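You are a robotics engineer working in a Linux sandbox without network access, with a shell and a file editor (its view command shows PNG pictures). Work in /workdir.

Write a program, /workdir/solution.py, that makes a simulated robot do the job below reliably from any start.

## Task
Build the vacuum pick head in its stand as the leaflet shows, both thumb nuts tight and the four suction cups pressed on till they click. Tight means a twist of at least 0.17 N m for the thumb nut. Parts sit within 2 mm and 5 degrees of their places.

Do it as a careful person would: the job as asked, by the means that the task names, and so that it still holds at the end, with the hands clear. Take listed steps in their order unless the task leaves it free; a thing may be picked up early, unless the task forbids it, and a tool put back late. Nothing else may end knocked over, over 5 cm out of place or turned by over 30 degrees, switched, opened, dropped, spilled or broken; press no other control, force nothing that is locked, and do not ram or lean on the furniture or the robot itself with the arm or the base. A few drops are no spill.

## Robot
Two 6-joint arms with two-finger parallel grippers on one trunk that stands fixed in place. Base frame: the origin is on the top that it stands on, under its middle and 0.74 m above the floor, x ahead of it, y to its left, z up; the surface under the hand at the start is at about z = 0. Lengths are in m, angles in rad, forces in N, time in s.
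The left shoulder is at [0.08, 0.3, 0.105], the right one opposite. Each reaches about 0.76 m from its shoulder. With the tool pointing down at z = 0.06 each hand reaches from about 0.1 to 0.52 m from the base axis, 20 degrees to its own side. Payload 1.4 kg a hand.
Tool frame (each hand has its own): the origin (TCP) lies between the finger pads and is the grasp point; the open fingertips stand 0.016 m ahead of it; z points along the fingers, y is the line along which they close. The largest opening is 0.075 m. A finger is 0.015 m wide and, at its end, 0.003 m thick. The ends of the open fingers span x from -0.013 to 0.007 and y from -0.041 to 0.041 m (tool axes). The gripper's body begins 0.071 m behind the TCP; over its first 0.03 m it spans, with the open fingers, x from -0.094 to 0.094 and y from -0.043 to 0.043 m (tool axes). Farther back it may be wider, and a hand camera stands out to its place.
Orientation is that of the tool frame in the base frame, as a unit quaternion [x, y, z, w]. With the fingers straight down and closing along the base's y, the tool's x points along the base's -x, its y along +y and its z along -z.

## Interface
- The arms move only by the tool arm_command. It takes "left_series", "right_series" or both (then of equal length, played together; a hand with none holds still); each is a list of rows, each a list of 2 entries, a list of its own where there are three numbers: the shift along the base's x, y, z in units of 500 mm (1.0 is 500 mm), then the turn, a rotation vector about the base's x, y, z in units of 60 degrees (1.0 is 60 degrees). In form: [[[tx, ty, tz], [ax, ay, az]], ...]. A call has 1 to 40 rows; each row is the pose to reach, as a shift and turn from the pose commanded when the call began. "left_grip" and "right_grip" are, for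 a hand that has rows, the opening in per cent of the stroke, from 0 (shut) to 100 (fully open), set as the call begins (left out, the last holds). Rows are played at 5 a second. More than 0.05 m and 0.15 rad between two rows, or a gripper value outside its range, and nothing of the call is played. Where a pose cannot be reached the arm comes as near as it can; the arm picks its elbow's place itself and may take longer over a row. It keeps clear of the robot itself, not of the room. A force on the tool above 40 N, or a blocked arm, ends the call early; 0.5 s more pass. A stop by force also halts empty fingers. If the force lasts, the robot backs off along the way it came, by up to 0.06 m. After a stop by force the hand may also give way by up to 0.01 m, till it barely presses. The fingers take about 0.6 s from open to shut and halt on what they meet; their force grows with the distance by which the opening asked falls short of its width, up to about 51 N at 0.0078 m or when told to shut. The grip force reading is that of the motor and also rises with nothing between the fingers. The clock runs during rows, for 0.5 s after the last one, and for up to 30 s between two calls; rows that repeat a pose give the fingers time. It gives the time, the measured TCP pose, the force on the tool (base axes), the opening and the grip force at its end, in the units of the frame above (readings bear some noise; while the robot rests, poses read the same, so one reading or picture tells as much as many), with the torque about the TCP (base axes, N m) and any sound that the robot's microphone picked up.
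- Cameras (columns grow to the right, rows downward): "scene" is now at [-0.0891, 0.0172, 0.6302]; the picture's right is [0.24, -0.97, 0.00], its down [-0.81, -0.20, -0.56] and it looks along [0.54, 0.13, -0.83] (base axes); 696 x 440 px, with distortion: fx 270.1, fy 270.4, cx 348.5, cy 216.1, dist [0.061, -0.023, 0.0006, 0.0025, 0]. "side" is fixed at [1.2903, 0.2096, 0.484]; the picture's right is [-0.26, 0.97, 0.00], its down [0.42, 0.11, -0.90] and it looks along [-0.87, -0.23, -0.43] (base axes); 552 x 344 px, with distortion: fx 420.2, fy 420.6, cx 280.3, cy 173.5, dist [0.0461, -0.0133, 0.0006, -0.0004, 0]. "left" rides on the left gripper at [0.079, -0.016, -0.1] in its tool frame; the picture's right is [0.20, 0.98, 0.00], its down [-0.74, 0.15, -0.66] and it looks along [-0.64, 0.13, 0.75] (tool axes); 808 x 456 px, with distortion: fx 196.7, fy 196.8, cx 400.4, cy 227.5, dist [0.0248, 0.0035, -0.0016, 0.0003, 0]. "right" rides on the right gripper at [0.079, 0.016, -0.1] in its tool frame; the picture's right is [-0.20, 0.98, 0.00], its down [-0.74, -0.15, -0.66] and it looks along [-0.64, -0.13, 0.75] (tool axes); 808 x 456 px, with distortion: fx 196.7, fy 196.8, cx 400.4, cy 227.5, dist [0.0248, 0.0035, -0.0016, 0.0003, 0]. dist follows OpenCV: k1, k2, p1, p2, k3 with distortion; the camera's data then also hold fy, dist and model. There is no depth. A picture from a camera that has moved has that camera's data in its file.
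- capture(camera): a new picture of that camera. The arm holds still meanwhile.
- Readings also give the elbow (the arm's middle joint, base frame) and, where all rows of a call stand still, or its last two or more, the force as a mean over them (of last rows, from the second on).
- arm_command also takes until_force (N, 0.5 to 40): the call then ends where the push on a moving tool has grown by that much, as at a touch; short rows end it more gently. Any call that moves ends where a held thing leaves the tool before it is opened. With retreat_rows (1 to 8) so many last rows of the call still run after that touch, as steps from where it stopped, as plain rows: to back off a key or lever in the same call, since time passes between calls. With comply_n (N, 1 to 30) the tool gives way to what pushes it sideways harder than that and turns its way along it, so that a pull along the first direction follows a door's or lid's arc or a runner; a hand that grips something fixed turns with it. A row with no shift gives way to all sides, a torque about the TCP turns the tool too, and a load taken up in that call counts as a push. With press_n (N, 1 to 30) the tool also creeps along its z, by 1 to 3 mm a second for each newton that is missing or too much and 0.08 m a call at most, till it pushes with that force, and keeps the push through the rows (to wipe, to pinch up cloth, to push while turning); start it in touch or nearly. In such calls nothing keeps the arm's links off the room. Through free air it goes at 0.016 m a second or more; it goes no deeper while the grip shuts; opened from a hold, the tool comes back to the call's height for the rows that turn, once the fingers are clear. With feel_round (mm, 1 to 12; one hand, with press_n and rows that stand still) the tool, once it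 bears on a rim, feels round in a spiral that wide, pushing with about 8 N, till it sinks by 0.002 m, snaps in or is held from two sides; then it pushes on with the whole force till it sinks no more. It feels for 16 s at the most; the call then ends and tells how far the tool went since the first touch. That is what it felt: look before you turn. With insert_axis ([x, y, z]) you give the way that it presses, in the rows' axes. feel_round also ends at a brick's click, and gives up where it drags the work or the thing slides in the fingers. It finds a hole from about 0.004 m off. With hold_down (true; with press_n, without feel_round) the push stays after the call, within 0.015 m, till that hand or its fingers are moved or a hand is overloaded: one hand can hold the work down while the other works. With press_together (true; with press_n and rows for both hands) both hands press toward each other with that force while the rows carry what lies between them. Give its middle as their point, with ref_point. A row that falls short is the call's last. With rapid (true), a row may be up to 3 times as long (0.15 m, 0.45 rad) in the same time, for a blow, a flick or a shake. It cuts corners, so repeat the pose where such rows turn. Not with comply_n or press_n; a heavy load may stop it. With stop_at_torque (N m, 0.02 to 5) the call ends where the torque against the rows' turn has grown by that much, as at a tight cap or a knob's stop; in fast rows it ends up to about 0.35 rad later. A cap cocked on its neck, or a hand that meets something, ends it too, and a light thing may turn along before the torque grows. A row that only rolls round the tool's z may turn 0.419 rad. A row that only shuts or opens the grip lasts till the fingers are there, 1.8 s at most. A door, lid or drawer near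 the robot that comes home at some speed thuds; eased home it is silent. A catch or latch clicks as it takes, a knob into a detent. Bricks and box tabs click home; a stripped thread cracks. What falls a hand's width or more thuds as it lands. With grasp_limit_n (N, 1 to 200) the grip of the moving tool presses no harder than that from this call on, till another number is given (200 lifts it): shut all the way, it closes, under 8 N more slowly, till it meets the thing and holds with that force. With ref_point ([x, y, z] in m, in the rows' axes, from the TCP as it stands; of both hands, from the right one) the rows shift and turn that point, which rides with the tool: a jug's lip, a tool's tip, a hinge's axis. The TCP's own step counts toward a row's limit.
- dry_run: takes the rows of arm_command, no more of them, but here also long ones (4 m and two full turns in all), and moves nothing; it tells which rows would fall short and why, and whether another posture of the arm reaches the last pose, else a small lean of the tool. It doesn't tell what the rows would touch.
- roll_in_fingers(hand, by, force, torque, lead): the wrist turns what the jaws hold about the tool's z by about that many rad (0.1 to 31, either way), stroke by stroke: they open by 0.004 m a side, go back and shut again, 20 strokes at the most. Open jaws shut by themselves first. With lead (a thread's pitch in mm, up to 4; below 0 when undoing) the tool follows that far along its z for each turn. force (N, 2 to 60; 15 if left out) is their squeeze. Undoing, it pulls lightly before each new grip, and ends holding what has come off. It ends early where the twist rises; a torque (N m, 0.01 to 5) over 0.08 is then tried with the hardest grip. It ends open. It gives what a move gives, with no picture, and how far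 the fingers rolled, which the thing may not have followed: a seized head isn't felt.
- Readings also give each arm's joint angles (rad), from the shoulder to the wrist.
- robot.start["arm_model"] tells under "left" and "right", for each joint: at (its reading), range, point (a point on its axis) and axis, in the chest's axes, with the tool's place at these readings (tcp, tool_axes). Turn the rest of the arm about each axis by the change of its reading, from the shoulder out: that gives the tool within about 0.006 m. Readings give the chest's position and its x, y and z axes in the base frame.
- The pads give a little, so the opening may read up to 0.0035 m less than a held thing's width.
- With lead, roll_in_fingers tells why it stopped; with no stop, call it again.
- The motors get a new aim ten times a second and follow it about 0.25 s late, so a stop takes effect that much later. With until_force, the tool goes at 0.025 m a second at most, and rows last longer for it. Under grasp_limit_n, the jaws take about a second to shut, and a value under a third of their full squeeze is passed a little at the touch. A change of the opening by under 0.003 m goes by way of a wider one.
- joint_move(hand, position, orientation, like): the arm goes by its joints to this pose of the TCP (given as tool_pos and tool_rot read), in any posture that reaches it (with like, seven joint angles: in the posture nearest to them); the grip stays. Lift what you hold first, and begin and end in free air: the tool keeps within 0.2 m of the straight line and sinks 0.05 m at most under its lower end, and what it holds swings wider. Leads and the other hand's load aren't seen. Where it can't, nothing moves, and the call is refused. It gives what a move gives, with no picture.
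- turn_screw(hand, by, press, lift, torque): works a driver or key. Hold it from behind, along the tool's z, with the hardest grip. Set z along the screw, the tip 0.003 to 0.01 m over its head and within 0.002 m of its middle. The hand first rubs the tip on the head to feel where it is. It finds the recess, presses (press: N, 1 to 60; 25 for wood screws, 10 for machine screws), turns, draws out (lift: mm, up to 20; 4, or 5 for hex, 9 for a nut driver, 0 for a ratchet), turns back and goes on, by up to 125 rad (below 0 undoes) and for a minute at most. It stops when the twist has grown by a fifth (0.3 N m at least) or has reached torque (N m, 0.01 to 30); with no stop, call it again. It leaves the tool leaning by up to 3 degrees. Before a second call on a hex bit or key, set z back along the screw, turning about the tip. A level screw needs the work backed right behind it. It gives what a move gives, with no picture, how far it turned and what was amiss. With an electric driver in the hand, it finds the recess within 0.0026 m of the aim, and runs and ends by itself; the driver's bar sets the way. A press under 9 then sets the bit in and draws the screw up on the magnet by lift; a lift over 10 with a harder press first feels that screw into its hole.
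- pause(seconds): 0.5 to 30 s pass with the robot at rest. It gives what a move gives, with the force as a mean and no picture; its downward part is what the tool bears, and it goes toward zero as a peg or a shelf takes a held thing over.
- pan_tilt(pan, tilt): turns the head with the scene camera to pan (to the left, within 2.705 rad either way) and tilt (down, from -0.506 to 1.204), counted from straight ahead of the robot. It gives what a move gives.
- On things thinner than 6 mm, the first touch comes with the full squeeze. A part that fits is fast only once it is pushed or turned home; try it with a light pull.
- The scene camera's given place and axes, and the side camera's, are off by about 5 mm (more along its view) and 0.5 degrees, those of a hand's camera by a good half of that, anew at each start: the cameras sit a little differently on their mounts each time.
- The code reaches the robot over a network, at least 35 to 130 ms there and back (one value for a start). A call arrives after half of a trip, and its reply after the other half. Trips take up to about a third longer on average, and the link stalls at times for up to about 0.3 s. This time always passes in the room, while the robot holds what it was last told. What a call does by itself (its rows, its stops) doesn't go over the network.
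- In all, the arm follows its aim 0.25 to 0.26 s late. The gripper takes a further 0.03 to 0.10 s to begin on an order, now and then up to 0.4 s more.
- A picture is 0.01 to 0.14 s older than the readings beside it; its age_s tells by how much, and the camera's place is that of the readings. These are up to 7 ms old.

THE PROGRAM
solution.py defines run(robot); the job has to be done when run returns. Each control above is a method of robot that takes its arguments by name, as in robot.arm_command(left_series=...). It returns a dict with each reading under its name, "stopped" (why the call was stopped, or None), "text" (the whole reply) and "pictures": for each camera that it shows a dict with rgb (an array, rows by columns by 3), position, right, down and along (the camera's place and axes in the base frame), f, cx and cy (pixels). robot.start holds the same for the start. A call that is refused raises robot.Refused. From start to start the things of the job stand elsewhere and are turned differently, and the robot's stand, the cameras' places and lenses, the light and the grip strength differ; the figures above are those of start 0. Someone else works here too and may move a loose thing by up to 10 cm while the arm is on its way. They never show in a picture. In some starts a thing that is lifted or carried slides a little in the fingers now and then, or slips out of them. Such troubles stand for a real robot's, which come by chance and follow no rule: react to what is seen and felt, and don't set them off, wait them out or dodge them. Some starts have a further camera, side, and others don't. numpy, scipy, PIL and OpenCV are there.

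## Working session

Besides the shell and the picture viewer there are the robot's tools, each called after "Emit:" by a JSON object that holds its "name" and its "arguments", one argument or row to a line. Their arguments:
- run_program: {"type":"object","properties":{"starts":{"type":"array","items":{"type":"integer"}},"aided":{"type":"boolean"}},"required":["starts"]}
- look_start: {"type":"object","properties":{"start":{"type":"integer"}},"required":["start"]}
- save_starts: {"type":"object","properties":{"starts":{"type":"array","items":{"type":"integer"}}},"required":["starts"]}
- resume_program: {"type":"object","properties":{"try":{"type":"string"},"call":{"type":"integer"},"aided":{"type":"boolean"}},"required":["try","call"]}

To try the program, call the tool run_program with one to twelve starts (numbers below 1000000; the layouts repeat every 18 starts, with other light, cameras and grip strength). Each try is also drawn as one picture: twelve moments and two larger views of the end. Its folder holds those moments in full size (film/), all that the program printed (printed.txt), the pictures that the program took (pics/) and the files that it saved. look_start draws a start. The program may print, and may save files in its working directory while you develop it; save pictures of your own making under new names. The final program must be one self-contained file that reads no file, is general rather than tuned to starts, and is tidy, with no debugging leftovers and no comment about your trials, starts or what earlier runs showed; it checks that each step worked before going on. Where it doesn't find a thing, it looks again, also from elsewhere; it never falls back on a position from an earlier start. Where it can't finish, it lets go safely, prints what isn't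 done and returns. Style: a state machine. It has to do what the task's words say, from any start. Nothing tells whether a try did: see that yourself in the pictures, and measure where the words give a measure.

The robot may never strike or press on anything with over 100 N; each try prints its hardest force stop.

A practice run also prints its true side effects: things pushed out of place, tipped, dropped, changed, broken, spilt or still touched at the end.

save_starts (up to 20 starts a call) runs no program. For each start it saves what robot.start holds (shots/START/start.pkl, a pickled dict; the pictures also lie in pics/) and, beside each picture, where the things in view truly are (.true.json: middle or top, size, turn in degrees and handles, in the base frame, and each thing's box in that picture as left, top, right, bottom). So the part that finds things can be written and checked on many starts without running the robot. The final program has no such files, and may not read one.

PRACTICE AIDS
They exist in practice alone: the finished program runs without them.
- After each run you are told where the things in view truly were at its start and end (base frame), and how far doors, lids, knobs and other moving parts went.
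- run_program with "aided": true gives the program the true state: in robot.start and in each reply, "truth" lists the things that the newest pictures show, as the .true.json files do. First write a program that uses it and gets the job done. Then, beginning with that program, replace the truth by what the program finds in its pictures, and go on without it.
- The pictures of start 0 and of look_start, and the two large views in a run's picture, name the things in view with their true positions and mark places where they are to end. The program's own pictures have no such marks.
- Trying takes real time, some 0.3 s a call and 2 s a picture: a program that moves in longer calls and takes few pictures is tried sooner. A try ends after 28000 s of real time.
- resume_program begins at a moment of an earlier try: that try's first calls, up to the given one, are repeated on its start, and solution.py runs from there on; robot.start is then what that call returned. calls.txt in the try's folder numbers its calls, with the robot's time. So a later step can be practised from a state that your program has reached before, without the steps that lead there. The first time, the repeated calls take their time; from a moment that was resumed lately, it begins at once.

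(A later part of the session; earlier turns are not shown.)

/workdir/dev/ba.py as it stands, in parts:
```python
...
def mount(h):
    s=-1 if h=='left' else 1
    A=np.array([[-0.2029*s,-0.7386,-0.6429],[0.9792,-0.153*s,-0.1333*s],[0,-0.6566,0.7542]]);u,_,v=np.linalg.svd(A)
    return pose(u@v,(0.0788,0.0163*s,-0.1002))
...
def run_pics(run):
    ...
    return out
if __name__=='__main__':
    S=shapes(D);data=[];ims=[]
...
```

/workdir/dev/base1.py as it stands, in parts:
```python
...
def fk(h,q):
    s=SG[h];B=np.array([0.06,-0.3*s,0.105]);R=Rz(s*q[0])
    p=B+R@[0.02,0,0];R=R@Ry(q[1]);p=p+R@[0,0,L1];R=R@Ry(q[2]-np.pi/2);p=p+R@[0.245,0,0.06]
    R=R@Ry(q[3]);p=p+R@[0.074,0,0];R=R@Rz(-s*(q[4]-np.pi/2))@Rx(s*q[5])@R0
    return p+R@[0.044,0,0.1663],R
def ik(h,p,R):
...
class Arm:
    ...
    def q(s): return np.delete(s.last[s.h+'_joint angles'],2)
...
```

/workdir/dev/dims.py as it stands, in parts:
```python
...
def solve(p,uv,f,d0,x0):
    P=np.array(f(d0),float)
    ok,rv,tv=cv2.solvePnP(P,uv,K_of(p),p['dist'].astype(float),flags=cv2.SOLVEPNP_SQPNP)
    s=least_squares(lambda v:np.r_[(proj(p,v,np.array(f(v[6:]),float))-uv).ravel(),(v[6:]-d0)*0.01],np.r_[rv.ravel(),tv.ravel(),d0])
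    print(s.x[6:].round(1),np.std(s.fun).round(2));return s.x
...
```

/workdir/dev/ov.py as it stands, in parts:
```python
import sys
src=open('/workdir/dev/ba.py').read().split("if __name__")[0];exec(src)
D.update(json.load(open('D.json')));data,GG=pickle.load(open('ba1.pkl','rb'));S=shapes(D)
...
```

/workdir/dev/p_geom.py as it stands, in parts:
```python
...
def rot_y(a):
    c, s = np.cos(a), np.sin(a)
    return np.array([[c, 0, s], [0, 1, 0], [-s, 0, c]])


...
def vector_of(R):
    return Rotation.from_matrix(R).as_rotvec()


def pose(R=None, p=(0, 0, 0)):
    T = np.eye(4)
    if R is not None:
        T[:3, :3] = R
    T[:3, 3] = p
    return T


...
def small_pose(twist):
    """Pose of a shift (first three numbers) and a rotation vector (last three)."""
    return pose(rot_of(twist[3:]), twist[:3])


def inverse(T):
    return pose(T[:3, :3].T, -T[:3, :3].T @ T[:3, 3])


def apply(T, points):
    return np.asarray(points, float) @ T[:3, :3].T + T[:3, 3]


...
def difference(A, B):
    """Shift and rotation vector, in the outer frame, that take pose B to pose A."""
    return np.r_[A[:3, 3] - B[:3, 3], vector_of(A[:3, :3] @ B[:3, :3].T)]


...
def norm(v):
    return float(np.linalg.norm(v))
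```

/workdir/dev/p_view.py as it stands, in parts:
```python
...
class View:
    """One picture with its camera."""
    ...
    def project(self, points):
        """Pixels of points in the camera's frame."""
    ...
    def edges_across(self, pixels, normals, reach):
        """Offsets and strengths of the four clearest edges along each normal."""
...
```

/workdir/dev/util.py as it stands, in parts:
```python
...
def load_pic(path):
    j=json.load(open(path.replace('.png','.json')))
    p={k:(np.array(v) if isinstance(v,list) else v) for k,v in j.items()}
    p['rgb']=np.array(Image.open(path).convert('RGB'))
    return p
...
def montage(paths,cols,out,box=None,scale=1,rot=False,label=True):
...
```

View /workdir/pics/m0.png

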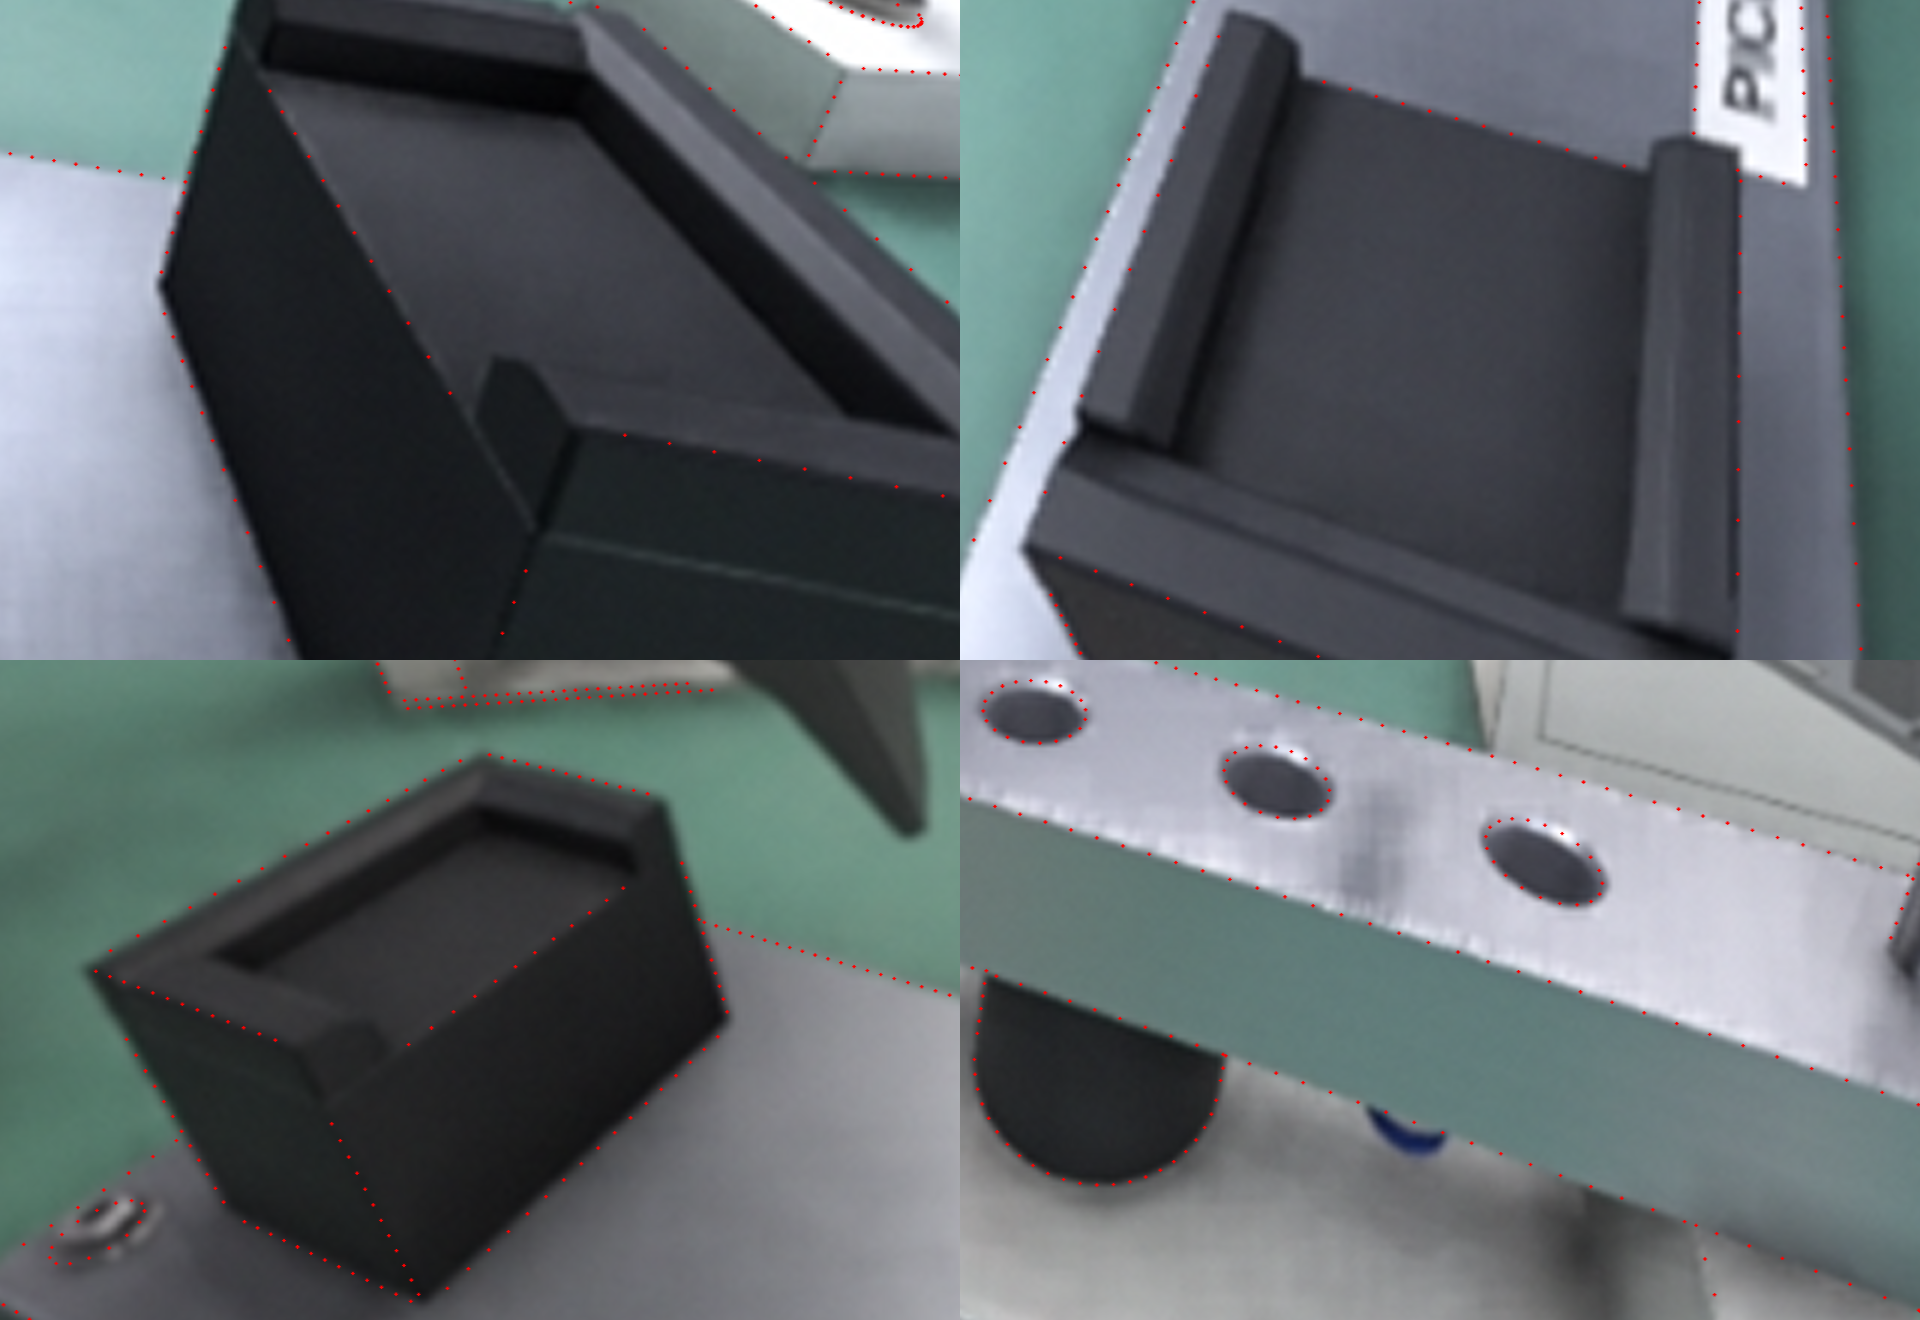

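```bash
cd /workdir/dev; cat > armerr.py <<'EOF'
src=open('/workdir/dev/ba.py').read().split("if __name__")[0];exec(src)
from base1 import fk,ik
from scipy.optimize import least_squares
data,GG=pickle.load(open('ba1.pkl','rb'))
def FK(h,q): p,R=fk(h,q);return pose(R,p)
def torques(h,q):
    def U(q):
        s=-1 if h=='left' else 1;R=rot_y(q[1]);p1=R@[0,0,.264];R=R@rot_y(q[2]-np.pi/2);p2=p1+R@[.245,0,.06];R=R@rot_y(q[3]);p3=p2+R@[.074,0,0]
        T=FK(h,q);g=apply(T,[[-.04,0,-.1]])[0][2]
        return 9.81*(1.2*p1[2]/2+1.0*(p1[2]+p2[2])/2+.45*p2[2]+.4*p3[2]+.75*g)
    return np.array([(U(q+1e-5*e)-U(q))/1e-5 for e in np.eye(6)])
rows=[]
for d in data:
    v=View(load_pic(d['f']));T=v.told@inverse(mount(d['h']));q=ik(d['h'],T[:3,3],T[:3,:3])
    L=pickle.load(open(os.path.dirname(d['f'])+'/../log.pkl','rb'))
    e=min([e for e in L if 'cp' in e and e['h']==d['h']],key=lambda e:norm(e['cp']-T[:3,3])+norm(vector_of(e['cR']@T[:3,:3].T))*.1)
    qc=ik(d['h'],e['cp'],e['cR'])
    rows.append(dict(k=(d['st'],d['h']),h=d['h'],q=q,lag=qc-q,cam=d['cam'],tau=torques(d['h'],q)))
ks=sorted({r['k'] for r in rows});W=np.r_[[1/.0005]*3,[1/.003]*3]
def res(x,mode,show=False):
    out=[];flex=x[:6]*(mode&1>0);bl=x[6:12]*(mode&2>0)
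    for r in rows:
        i=12+18*ks.index(r['k'])
        T=small_pose(x[i+12:i+18]*(mode&4>0))@FK(r['h'],r['q']+x[i:i+6]-flex*r['tau']-bl*np.tanh(r['lag']/.005))@mount(r['h'])@small_pose(x[i+6:i+12])
        e=difference(r['cam']@inverse(mount(r['h'])),T@inverse(mount(r['h'])));out.append(e*W)
    if show: return np.array(out)/W
    return np.r_[np.ravel(out),x[:6]/.02,x[6:12]/.02,x[12:]/np.tile(np.r_[[.04]*6,[.003]*3,[.006]*3,[.003]*3,[.005]*3],len(ks))]
for mode in(0,1,2,3,7):
    s=least_squares(res,np.zeros(12+18*len(ks)),args=(mode,),max_nfev=6);e=res(s.x,mode,True)
    print('mode',mode,'rms mm/deg',(e.std(0)*np.r_[[1e3]*3,[1/DEG]*3]).round(2),'flex',s.x[:6]*1e3,'bl',s.x[6:12]*1e3)
    if mode in(3,7):
        for j,k in enumerate(ks): y=s.x[12+18*j:30+18*j];print(k,(y[:6]*1e3).round(0),(y[6:]*1e3).round(1))
print(np.array([r['tau'] for r in rows]).mean(0),np.array([r['tau'] for r in rows]).std(0))
EOF
time python3 armerr.py
```

```text
mode 0 rms mm/deg [1.89 2.25 1.   0.34 0.2  0.2 ] flex [0. 0. 0. 0. 0. 0.] bl [0. 0. 0. 0. 0. 0.]
mode 1 rms mm/deg [1.88 2.23 1.01 0.32 0.21 0.19] flex [ 0.      1.0115  0.229   9.0942 11.1696  0.2702] bl [ 0.  0. -0.  0. -0.  0.]
mode 2 rms mm/deg [1.9  2.22 0.98 0.33 0.22 0.15] flex [0. 0. 0. 0. 0. 0.] bl [ 1.6673 -0.8861  0.1508 -0.5096  1.201   2.2033]
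mode 3 rms mm/deg [1.85 2.2  1.02 0.32 0.22 0.14] flex [ 0.      0.7152 -0.0567 13.7873 14.5905  0.0224] bl [ 1.5055 -0.736  -0.1443 -2.0471  1.1241  2.1512]
(9, 'left') [  7. -36.  32. -37.  17.  73.] [ 1.5 -1.  -2.6  0.5  3.1 -0.4  0.   0.  -0.  -0.   0.   0. ]
(9, 'right') [ -3.   6.  -8.  -1.  -3. -12.] [ 1.4  2.5 -5.2 -6.3  2.4  0.7 -0.   0.  -0.  -0.  -0.  -0. ]
(13, 'left') [-32.  10.  -8.  19. -41.  34.] [ 4.   1.8 -5.5  1.3  1.7 -2.1 -0.   0.  -0.  -0.  -0.   0. ]
(13, 'right') [  8.  -1.  -4.  -7.  11. -93.] [ 3.3 -0.3 -0.4 -4.6  0.9 -4.1  0.   0.  -0.  -0.   0.   0. ]
(14, 'left') [-12. -28.  26. -36. -30.  43.] [ 1.4  1.  -3.1 -2.   0.9 -1.4 -0.   0.   0.   0.  -0.  -0. ]
(14, 'right') [  2.   2.  -8.   7.  12. -46.] [-1.8  0.5  0.2  7.4 -3.  -2.8  0.   0.   0.   0.   0.   0. ]
mode 7 rms mm/deg [0.27 0.54 0.28 0.11 0.13 0.12] flex [ 0.      0.1058  0.4031  8.9161  9.6338 -0.0394] bl [ 1.9779 -0.137   0.1918 -0.4459  1.9186  2.6194]
(9, 'left') [  5.   1.   4. -35.  15.  69.] [  2.5  -1.2  -1.6   1.4   1.6  -2.2  -5.4  -0.1  -0.9  -0.5 -12.3   4.4]
(9, 'right') [ -3.  13.   0.  -6.  -6. -10.] [  0.5   2.3  -4.2  -4.3   2.7   1.7   1.3  -0.1   1.4  -1.8 -11.4   1. ]
(13, 'left') [-14.   5.  -6.  32. -40.  55.] [ 2.5  1.3 -5.  -0.2  3.3 -0.3  6.   6.5 -2.3 -2.  -8.7 -3.7]
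(13, 'right') [  2.   3.  -2.  -3.  11. -95.] [  2.2  -0.2  -0.7  -4.3   5.2   0.2   1.2   2.5  -1.6  -1.4 -10.1   1.5]
(14, 'left') [ -5.  11.  -4. -30. -39.  48.] [  1.1   0.4  -0.3  -0.4   2.3  -0.2  -3.9   5.   -2.2   1.6 -19.9   4.2]
(14, 'right') [  2.   2.   5.   8.  11. -42.] [-2.3  0.6 -0.2  4.5 -1.1 -0.7  3.7  1.5 -0.  -0.1 -7.9  3.4]
[ 0.     -4.8419 -5.406  -0.2559  0.0195 -0.0001] [0.     1.7313 0.2243 0.2322 0.0546 0.0004]
real	1m29.113s
user	1m31.213s
sys	0m0.237s
```

```bash
cd /workdir/dev; python3 - <<'EOF'
from util import *
montage(['../runs/006_start9/pics/003_left.png','../runs/006_start9/pics/008_left.png','../shots/3/pics/000_right.png','../runs/006_start14/pics/010_left.png'],2,'../pics/m0.png',box=(270,190,560,400),scale=3.2)
EOF
```

```text
(no output)
```

View /workdir/pics/m0.png

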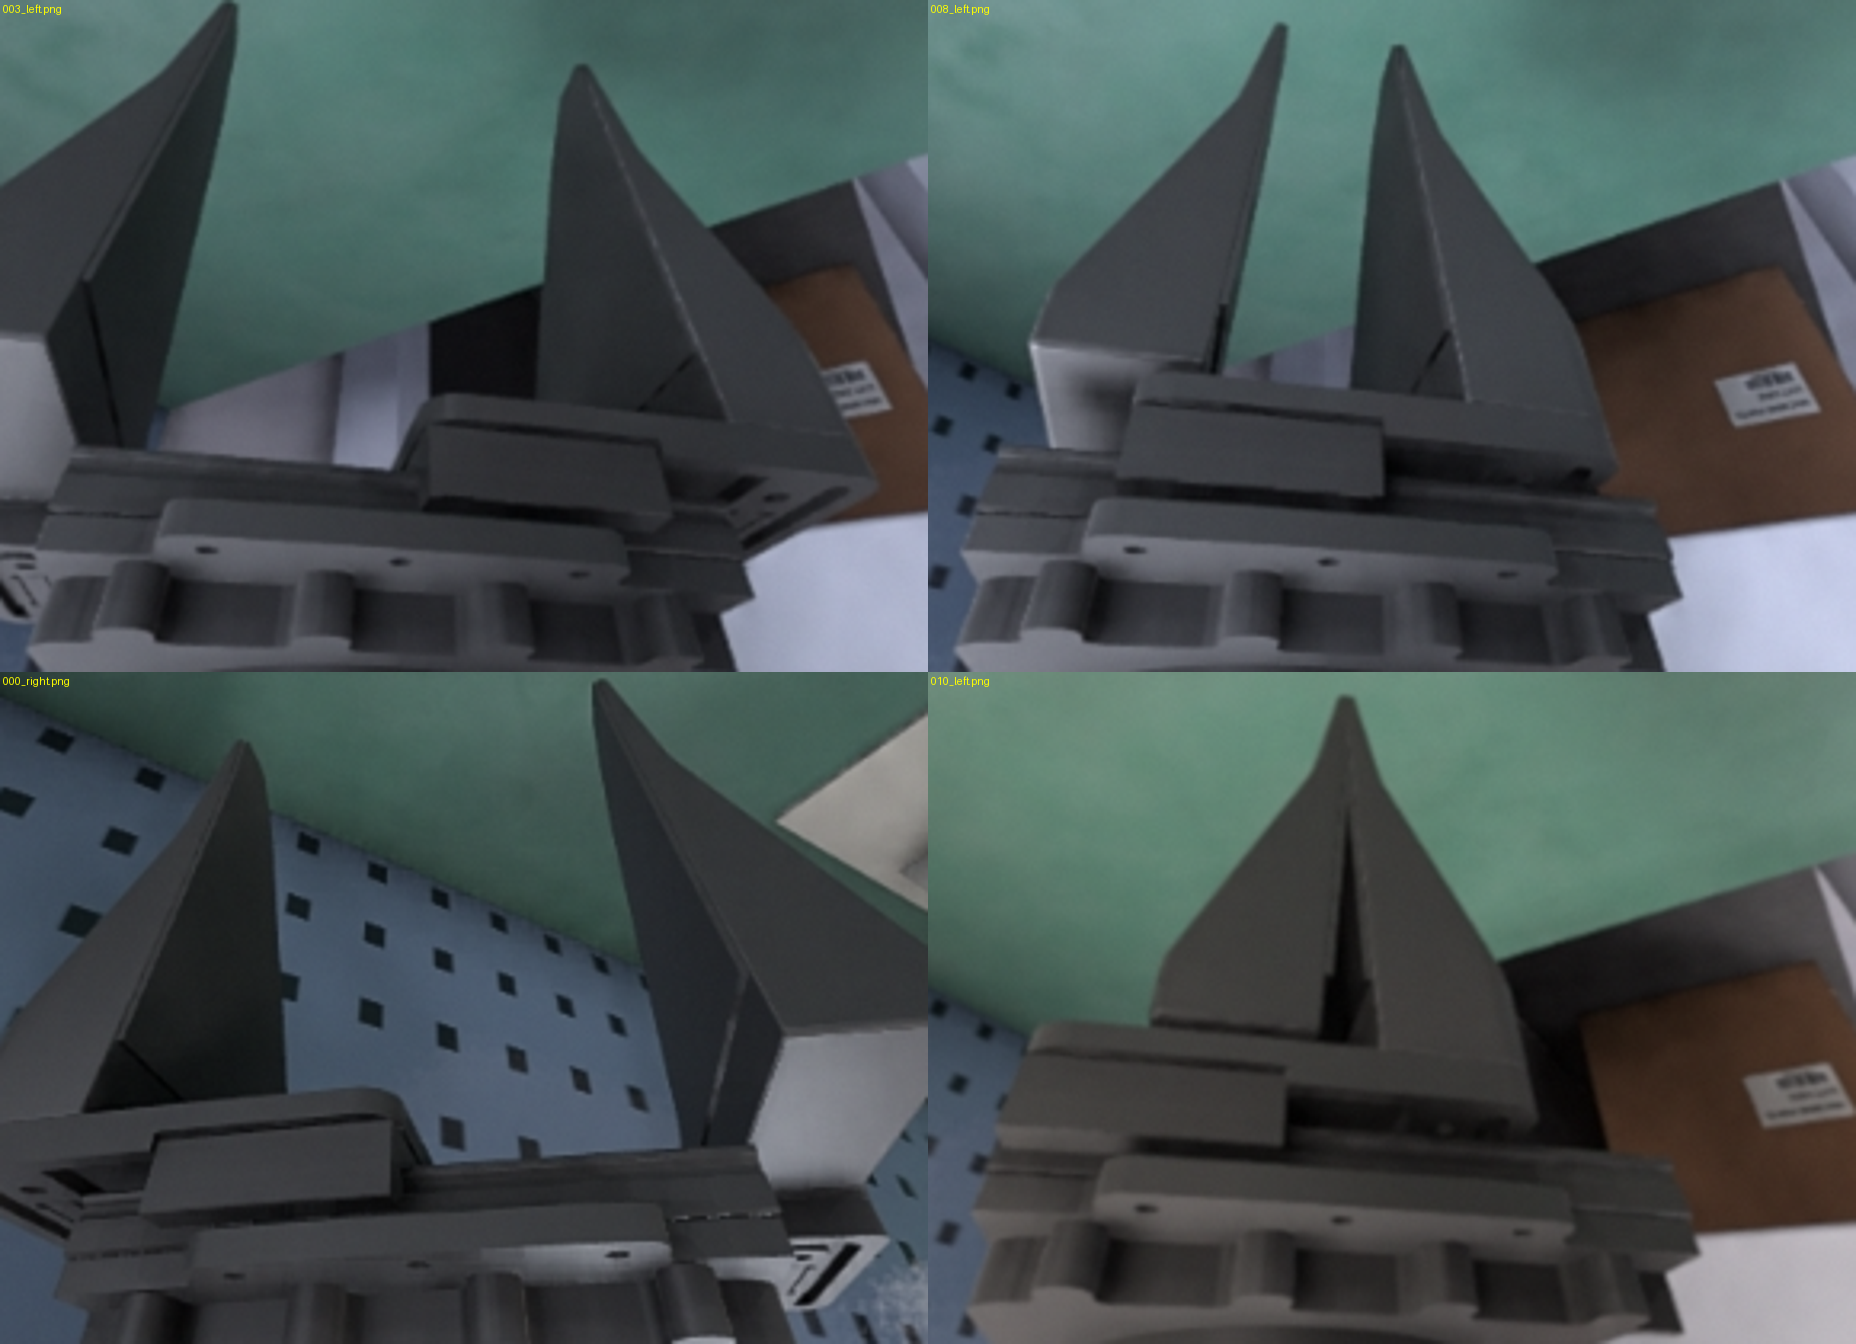

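```bash
cd /workdir/dev; cat > fing2.py <<'EOF'
src=open('/workdir/dev/ba.py').read().split("if __name__")[0];exec(src)
pics=[(f'../shots/{s}/pics/000_{h}.png',h,.075,(s,h)) for s in range(18) for h in('left','right')]
for st in(9,13,14): pics+=[(f,h,w,(st,h)) for f,h,w in run_pics(f'../runs/006_start{st}')[:4]]
V0=np.array([(7,1.8,15),(7,6,-10),(7,23,-48), (-4,0,16),(-14,0,6),(-60,0,-42), (1,0,16.5),(1,1.5,16.5)],float)
SD=np.array([(.5,1,.3),(.5,2,5),(.5,2,1), (2,.3,.5),(4,.3,4),(10,1,1), (3,.2,.5),(3,.2,.5)],float)
SEG=[(0,1,10),(1,2,16),(3,4,5),(4,5,16),(6,7,2)]
def pts(V,w):
    P=[];Tn=[]
    for s in(-1,1):
        U=V*MM;U[:,1]=s*(U[:,1]+w/2)
        for a,b,n in SEG:
            t=(np.arange(n)+.8)/(n+.6);P.append(U[a]+t[:,None]*(U[b]-U[a]));Tn.append(np.tile((U[b]-U[a])/norm(U[b]-U[a]),(n,1)))
    return np.vstack(P),np.vstack(Tn)
ks=sorted({p[3] for p in pics});M={k:np.zeros(6) for k in ks};V=V0.copy();views=[View(load_pic(p[0])) for p in pics]
def px(v,h,w,V,m,ahead=0):
    P,Tn=pts(V,w);return v.project(apply(inverse(mount(h)@small_pose(m)),P+ahead*Tn))
msd=np.r_[[.002]*3,[.006]*3];rng=np.random.default_rng(0)
def green(v): 
    return v
for it,reach in enumerate([9,7,5,4,3,3,2,2,1.5,1.5]):
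    n=V.size+6*len(ks);H=np.zeros((n,n));b=np.zeros(n);sup=[]
    for (f,h,w,k),v in zip(pics,views):
        m=M[k];at=px(v,h,w,V,m);t=px(v,h,w,V,m,1e-4)-at;nr=t[:,::-1]*(1,-1)/np.linalg.norm(t,axis=1)[:,None]
        offs,strs=v.edges_across(at,nr,reach+.5);clear=strs**2/(strs**2+30)*(strs/(strs.max(1,keepdims=True)+1e-6))
        ww=clear*np.maximum(1-(offs/(1.2*reach))**2,0)**2;p=ww.argmax(1);r=np.arange(len(p));gap=offs[r,p];ww=ww[r,p]*2
        if w<.03: ww[np.r_[26:47,49+26:49+47]]=0
        J=np.array([((px(v,h,w,V+1e-3*e.reshape(V.shape),m)-at)*nr).sum(1)*1e3 for e in np.eye(V.size)]+[((px(v,h,w,V,m+1e-6*e)-at)*nr).sum(1)*1e6 for e in np.eye(6)]).T
        ii=np.r_[np.arange(V.size),V.size+6*ks.index(k)+np.arange(6)];H[np.ix_(ii,ii)]+=(J.T*ww)@J;b[ii]+=J.T@(ww*gap);sup.append((np.abs(gap)<.6)&(ww>.2))
    pr=np.r_[SD.ravel(),np.tile(msd,len(ks))];H+=np.diag(1/pr**2);b+=np.r_[(V0-V).ravel(),-np.ravel([M[k] for k in ks])]/pr**2
    dx=np.linalg.solve(H,b);V=V+dx[:V.size].reshape(V.shape)
    for j,k in enumerate(ks): M[k]=M[k]+dx[V.size+6*j:V.size+6*j+6]
print(V.round(1),np.mean(sup,0).round(1),np.mean(sup,1).round(1));A=np.array([M[k] for k in ks])*1e3;print(A.mean(0),A.std(0))
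for k in ks:
    if k[0] in(9,13,14): print(k,(M[k]*1e3).round(1))
ims=[]
for i in(3,14,38,39):
    f,h,w,k=pics[i];v=views[i];s=4;im=cv2.resize(v.rgb,None,fx=s,fy=s,interpolation=cv2.INTER_CUBIC).clip(0,255).astype(np.uint8)
    for uv in px(v,h,w,V,M[k]): cv2.circle(im,tuple((((uv+.5)*s-.5)*16).round().astype(int).tolist()),18,(255,0,0),-1,cv2.LINE_AA,4)
    ims.append(im[180*s:320*s,285*s:525*s])
montage(ims,2,'../pics/m0.png')
EOF
time python3 fing2.py
```

```text
[[  7.    2.   15. ]
 [  7.4   6.8 -13.4]
 [  7.8  21.  -48.2]
 [ -3.1  -0.2  16. ]
 [-15.9  -0.3   1.5]
 [-54.4   2.2 -41.9]
 [  4.7  -0.   15.9]
 [  5.9   1.5  16. ]] [0.9 0.9 0.9 0.9 0.9 0.8 0.9 0.9 0.8 0.9 0.9 0.9 0.9 0.9 0.9 0.8 0.9 0.9 0.9 0.9 0.8 0.9 0.9 0.9 0.9 0.9 0.9 0.9 0.9 0.9 0.8 0.9 0.9 0.8 0.9 0.9 0.9 0.9 0.9 0.9 0.9 0.9 0.9 0.9 0.8 0.7 0.5 0.9 0.9
 0.9 0.9 0.9 0.9 0.9 0.9 0.9 0.9 0.9 0.9 0.9 0.9 0.9 0.9 0.9 0.9 0.9 0.9 0.9 0.9 0.9 0.9 0.9 0.9 0.9 0.9 0.9 0.8 0.9 0.9 0.9 0.9 0.9 0.9 0.9 0.9 0.9 0.9 0.9 0.9 0.8 0.8 0.9 0.8 0.8 0.5 0.4 0.9 1. ] [1.  1.  1.  1.  1.  1.  0.9 1.  1.  0.9 1.  0.9 1.  0.9 1.  1.  1.  1.  1.  1.  1.  0.9 1.  1.  1.  0.9 1.  1.  1.  0.9 1.  0.9 1.  1.  0.9 0.9 1.  1.  0.3 0.1 0.9 1.  0.2 0.1 1.  1.  0.4 0. ]
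[0.0694 0.1096 0.8903 0.3406 0.7459 0.4308] [1.8934 1.6196 2.567  2.1384 2.8104 2.9164]
(9, 'left') [ 2.3 -0.3 -0.8  2.7  2.2 -4.4]
(9, 'right') [ 0.6  3.2 -3.  -0.4  2.2  1.8]
(13, 'left') [ 3.3  1.8 -3.9 -0.8 -1.3  3.4]
(13, 'right') [ 1.4  0.9  0.9 -0.3  6.1  1.6]
(14, 'left') [ 1.5  1.5  0.3  1.6 -2.1  3.9]
(14, 'right') [-2.6  1.1  0.7  5.1 -0.1  0.9]
real	0m17.136s
user	0m16.279s
sys	0m1.102s
```

View /workdir/pics/m0.png

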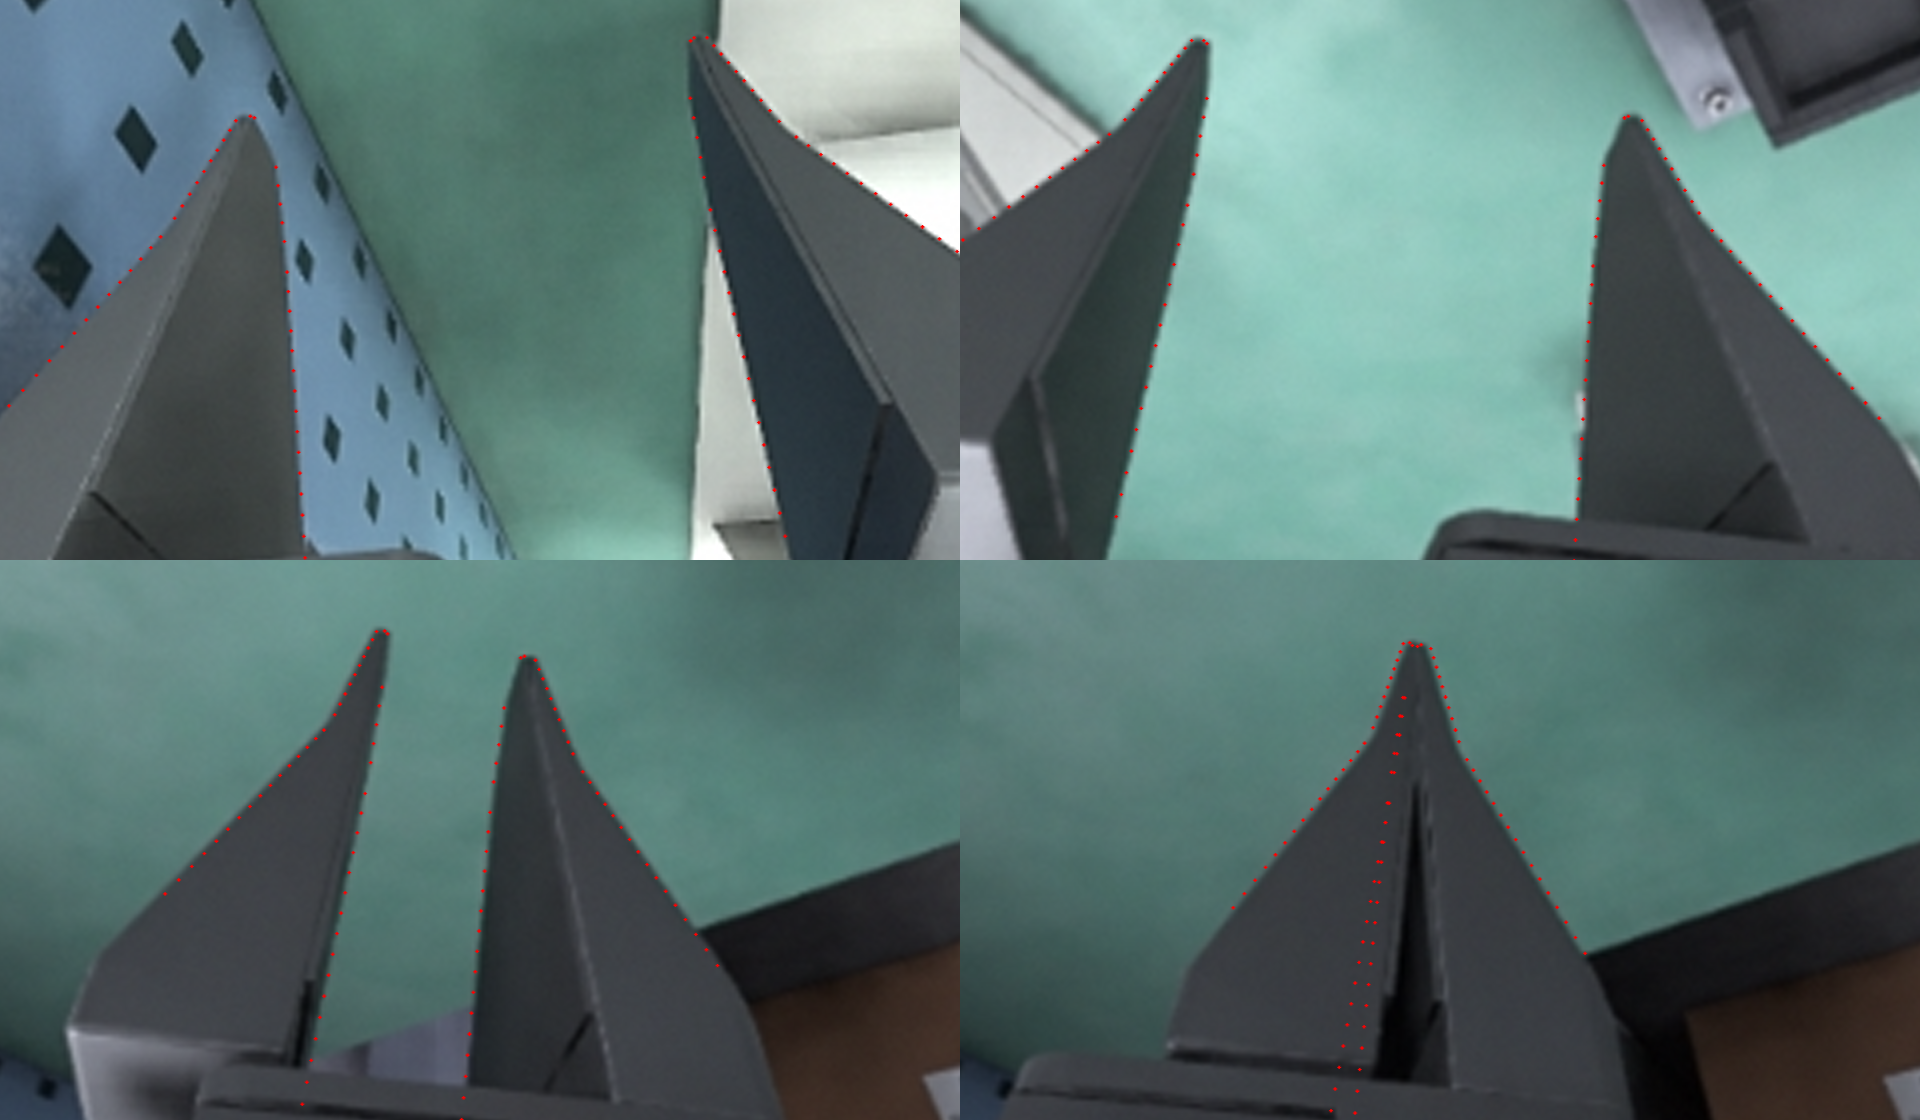

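```bash
cd /workdir/dev; python3 - <<'EOF'
import json,glob,numpy as np
for s in [9,13,14,2,3,4,5,7,8,12,15,17,0,1,6,10,11,16]:
    T={}
    for f in glob.glob(f'../shots/{s}/pics/*.true.json'):
        for t in json.load(open(f))['things']: T[(t['name'],tuple(t['centre']))]=t
    o=[]
    for n,sh in [('vacuum bar','bar'),('keeper plate','pl'),('stem block','blk'),('peg board','brd'),('thumb nut','n'),('leaflet','lf')]:
        for t in T.values():
            if t['name']==n: o.append(f"{sh}({t['centre'][0]*100:.0f},{t['centre'][1]*100:.0f}"+(f",{t['yaw']:.0f})" if sh!='n' else ')'))
    print(s,' '.join(o))
EOF
python3 - <<'EOF'
import sys;sys.path.insert(0,'/workdir/dev')
from util import *
montage(['/workdir/shots/%d/pics/000_scene.png'%s for s in (0,6,3,7)],2,'/workdir/pics/m0.png')
montage(['/workdir/runs/006_start9/pics/%s_right.png'%s for s in ('016','021')],2,'/workdir/pics/m1.png',box=(200,0,608,330),scale=2,rot=True)
EOF
```

```text
9 bar(38,28,-91) pl(23,31,-93) blk(31,-22,-81) brd(22,-28,-101) n(14,-11) n(3,-18)
13 bar(36,28,-92) pl(20,40,-77) blk(32,-26,-104) brd(23,-21,-94) n(10,-14) n(3,-14)
14 bar(35,26,-65) pl(16,37,-96) blk(37,-20,-74) brd(26,-20,-96) n(8,-18) n(17,-29)
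2 bar(70,45,-152) pl(60,55,-97) blk(33,-1,-120) brd(26,5,-137) n(12,23) n(14,-3)
3 bar(65,40,-149) pl(52,52,-113) blk(35,2,-118) n(13,15) n(5,13) lf(64,6,-135)
4 bar(63,34,-159) pl(50,54,-156) blk(32,1,-140) brd(24,6,-124) n(22,18) n(5,14)
5 bar(67,36,-158) pl(51,50,-118) blk(33,0,-146) brd(22,6,-142) n(17,11) n(8,6)
7 bar(62,51,-111) pl(51,63,-154) blk(20,1,-151) brd(14,11,-138) n(9,19) n(-1,22) lf(45,1,-135)
8 bar(71,38,-130) pl(51,51,-162) blk(36,4,-137) brd(21,3,-150) n(16,20) n(11,7)
12 bar(70,34,-122) pl(45,53,-133) blk(35,-0,-136) brd(23,4,-132) n(25,17) n(16,15)
15 bar(69,46,-154) pl(53,58,-125) blk(36,0,-155) brd(19,1,-150) n(30,12) n(7,5)
17 bar(74,38,-111) pl(43,50,-111) blk(33,-0,-116) brd(23,4,-132) n(20,11) n(17,20) lf(58,-7,-119)
0 bar(77,2,-180) pl(71,20,-144) blk(22,-12,-160) brd(20,-1,-167) n(31,14) n(21,10) lf(60,-32,180)
1 bar(73,-2,-165) pl(81,17,-160) blk(19,-13,-150) brd(26,2,-173) n(29,14) n(24,21) lf(62,-27,174)
6 bar(78,-7,-171) pl(77,16,162) blk(28,-6,-167) brd(18,2,179) n(23,15) n(20,8) lf(62,-30,169)
10 bar(75,-2,-169) pl(74,19,-141) blk(19,-9,153) brd(23,3,-173) n(37,21) n(26,10) lf(60,-32,-175)
11 bar(74,2,144) pl(69,20,148) blk(14,-9,174) brd(26,3,156) n(22,24) n(11,7) lf(53,-22,-177)
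16 bar(78,1,176) pl(64,19,153) blk(27,-4,-161) brd(20,7,-174) n(30,23) n(24,16) lf(58,-23,179)
```

View /workdir/pics/m0.png

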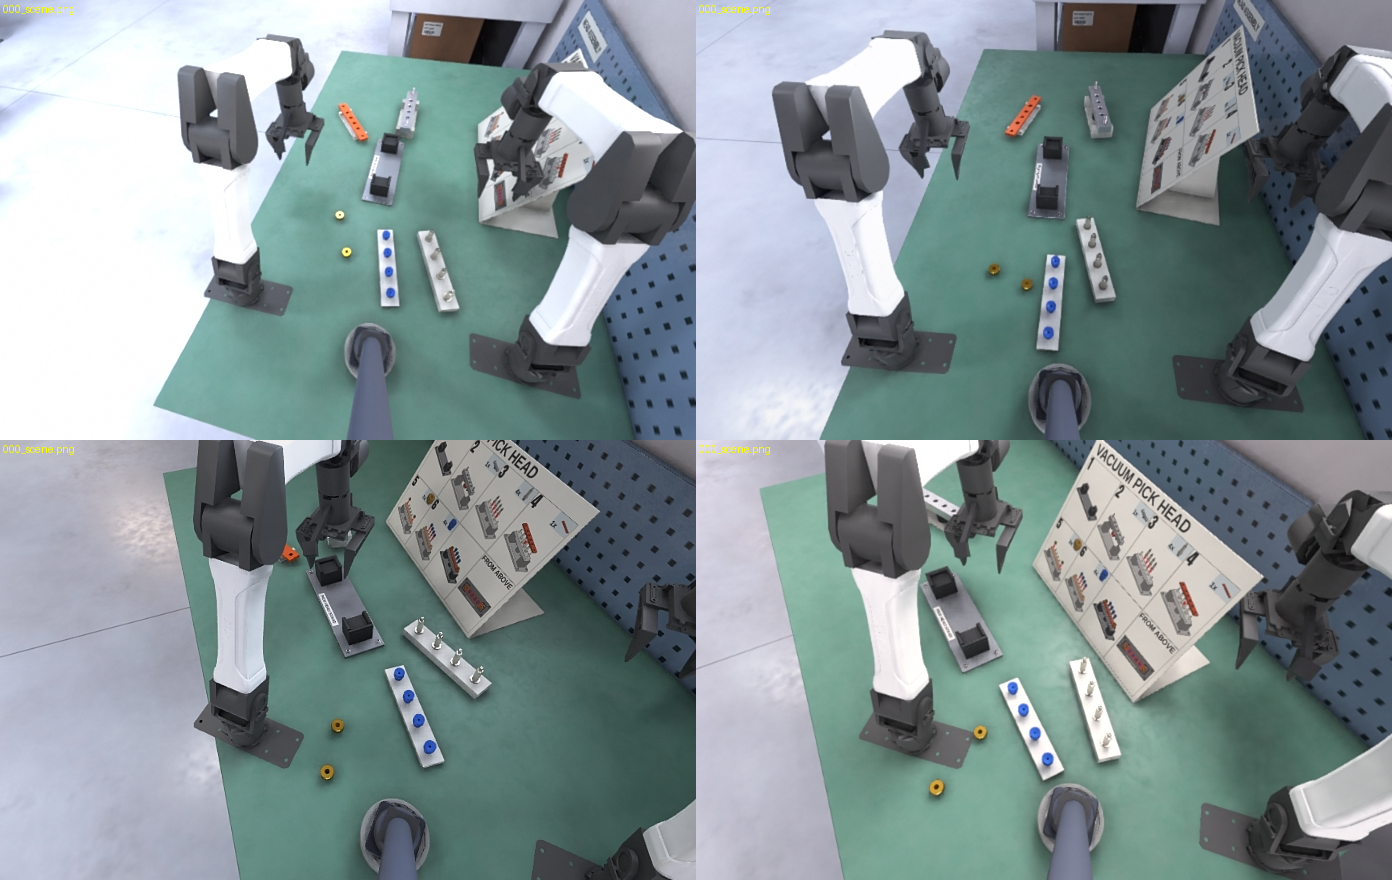

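View /workdir/pics/m1.png

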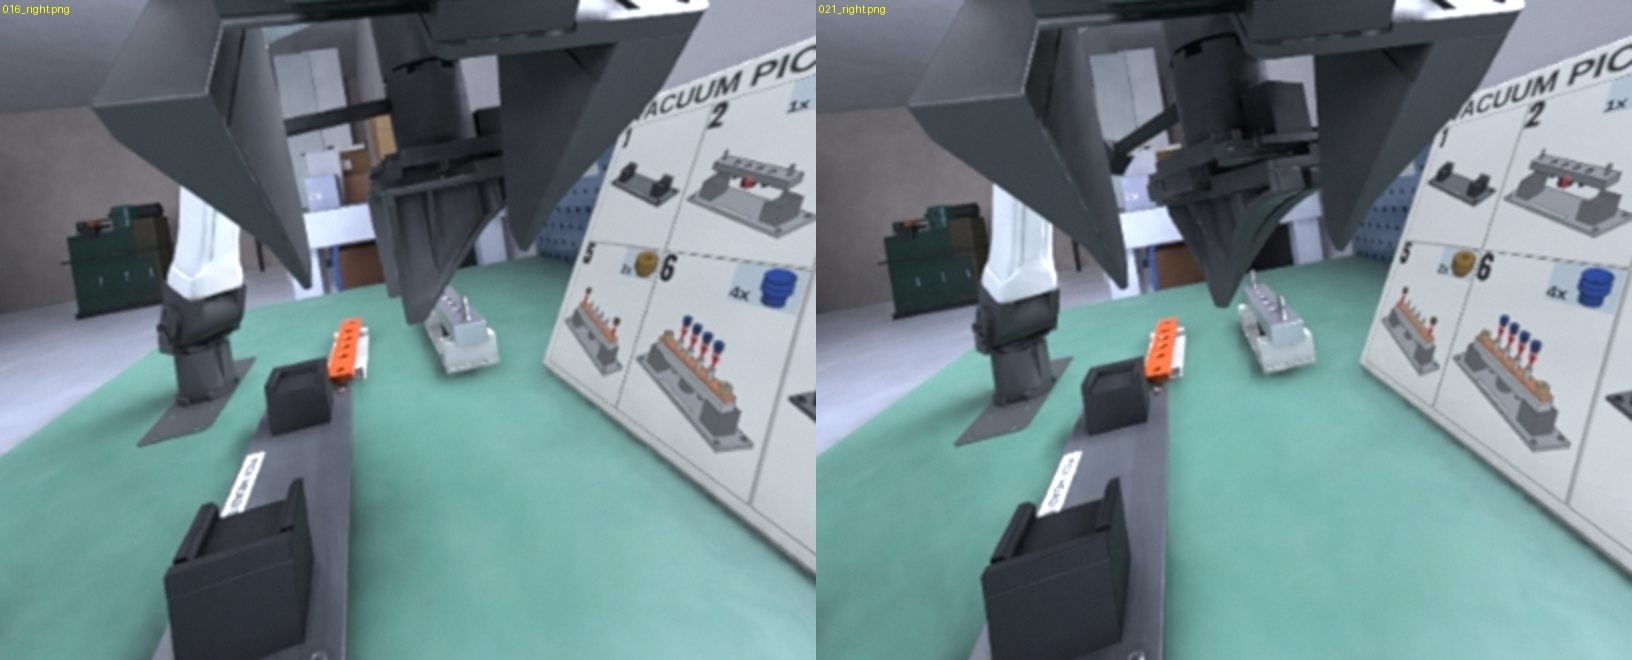

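```bash
cd /workdir/dev; python3 - <<'EOF'
import pickle,numpy as np
np.set_printoptions(precision=2,suppress=True,linewidth=200)
for s in [9,13,14,2,3,4,5,7,8,12,15,17,0,1,6,10,11,16]:
    d=pickle.load(open(f'../shots/{s}/start.pkl','rb'));p=d['pictures']['scene']
    print(s,np.array(d['left_tool_pos']),np.array(d['right_tool_pos']),np.array(d['right_joint angles'])[[0,1,3,4,5,6]],[v for k,v in d.items() if 'head' in k],round(p['f']),p['rgb'].shape[:2],'side' in d['pictures'])
print([k for k in d])
EOF
cat ../shots/0/pics/000_side.true.json | python3 -c "
import json,sys
for t in json.load(sys.stdin)['things']:
    if t['name']=='leaflet': print(t)"; grep -l leaflet ../shots/*/pics/*.true.json | wc -l
```

```text
9 [0.4  0.29 0.11] [ 0.4  -0.29  0.12] [0.01 0.45 1.28 1.43 1.56 0.01] [[0.044, 1.112]] 354 (440, 696) True
13 [0.4  0.29 0.11] [ 0.4  -0.3   0.12] [0.01 0.45 1.28 1.42 1.56 0.01] [[0.339, 1.136]] 271 (440, 696) True
14 [0.4  0.29 0.11] [ 0.4  -0.29  0.12] [0.01 0.45 1.29 1.42 1.56 0.02] [[0.361, 0.974]] 291 (440, 696) True
2 [0.4  0.29 0.11] [ 0.4  -0.29  0.12] [0.01 0.45 1.28 1.42 1.56 0.01] [[-0.047, 0.929]] 299 (440, 696) True
3 [0.4  0.29 0.11] [ 0.4  -0.29  0.12] [0.01 0.45 1.29 1.42 1.56 0.01] [[0.415, 0.988]] 357 (440, 696) True
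4 [0.4  0.29 0.11] [ 0.4  -0.3   0.12] [0.01 0.45 1.28 1.43 1.56 0.01] [[0.391, 0.955]] 336 (440, 696) True
5 [0.4  0.29 0.12] [ 0.4  -0.29  0.12] [0.01 0.45 1.29 1.43 1.56 0.01] [[0.04, 0.864]] 265 (440, 696) True
7 [0.4  0.29 0.12] [ 0.3  -0.24  0.12] [0.2  0.07 1.75 1.33 1.56 0.19] [[0.286, 1.014]] 358 (440, 696) True
8 [0.4  0.29 0.11] [ 0.4  -0.3   0.12] [0.01 0.45 1.29 1.42 1.56 0.02] [[0.66, 1.019]] 275 (440, 696) True
12 [0.4  0.29 0.12] [ 0.31 -0.29  0.13] [0.01 0.07 1.74 1.33 1.56 0.02] [[0.305, 0.84]] 290 (440, 696) True
15 [0.4  0.29 0.11] [ 0.4  -0.3   0.12] [0.01 0.45 1.28 1.43 1.56 0.  ] [[0.333, 0.96]] 346 (440, 696) True
17 [0.4  0.29 0.12] [ 0.31 -0.3   0.13] [0.01 0.09 1.74 1.34 1.56 0.01] [[0.093, 0.942]] 296 (440, 696) True
0 [0.4  0.29 0.11] [ 0.39 -0.22  0.12] [0.21 0.45 1.29 1.42 1.56 0.2 ] [[0.237, 0.979]] 270 (440, 696) True
1 [0.4  0.29 0.11] [ 0.38 -0.41  0.12] [-0.28  0.44  1.31  1.42  1.58 -0.28] [[0.072, 0.991]] 357 (440, 696) True
6 [0.4  0.29 0.13] [ 0.38 -0.41  0.12] [-0.29  0.43  1.31  1.42  1.56 -0.28] [[0.084, 0.923]] 321 (440, 696) True
10 [0.4  0.29 0.11] [ 0.39 -0.22  0.12] [0.21 0.45 1.29 1.42 1.56 0.2 ] [[0.45, 1.11]] 279 (440, 696) True
11 [0.4  0.29 0.13] [ 0.31 -0.29  0.29] [ 0.01 -0.17  1.29  1.51  1.56  0.02] [[0.112, 0.955]] 343 (440, 696) True
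16 [0.4  0.29 0.12] [ 0.31 -0.3   0.18] [ 0.01 -0.36  1.93  1.06  1.56  0.02] [[-0.243, 0.85]] 288 (440, 696) True
['stopped', 'text', 'time', 'left_tool_pos', 'left_tool_rot', 'left_contact_force', 'left_moment', 'left_width', 'left_finger_force', 'left_joint angles', 'left_elbow', 'right_tool_pos', 'right_tool_rot', 'right_contact_force', 'right_moment', 'right_width', 'right_finger_force', 'right_joint angles', 'right_elbow', 'chest position', 'chest axes', 'head pan, tilt', 'pictures', 'arm_model']
{'name': 'leaflet', 'centre': [0.595, -0.322, 0.133], 'size': [0.42, 0.193, 0.265], 'yaw': 180.0, 'tilt': 0, 'foot_top_z': [0.0, 0.265], 'box': [-2, 69, 208, 282]}
36
```

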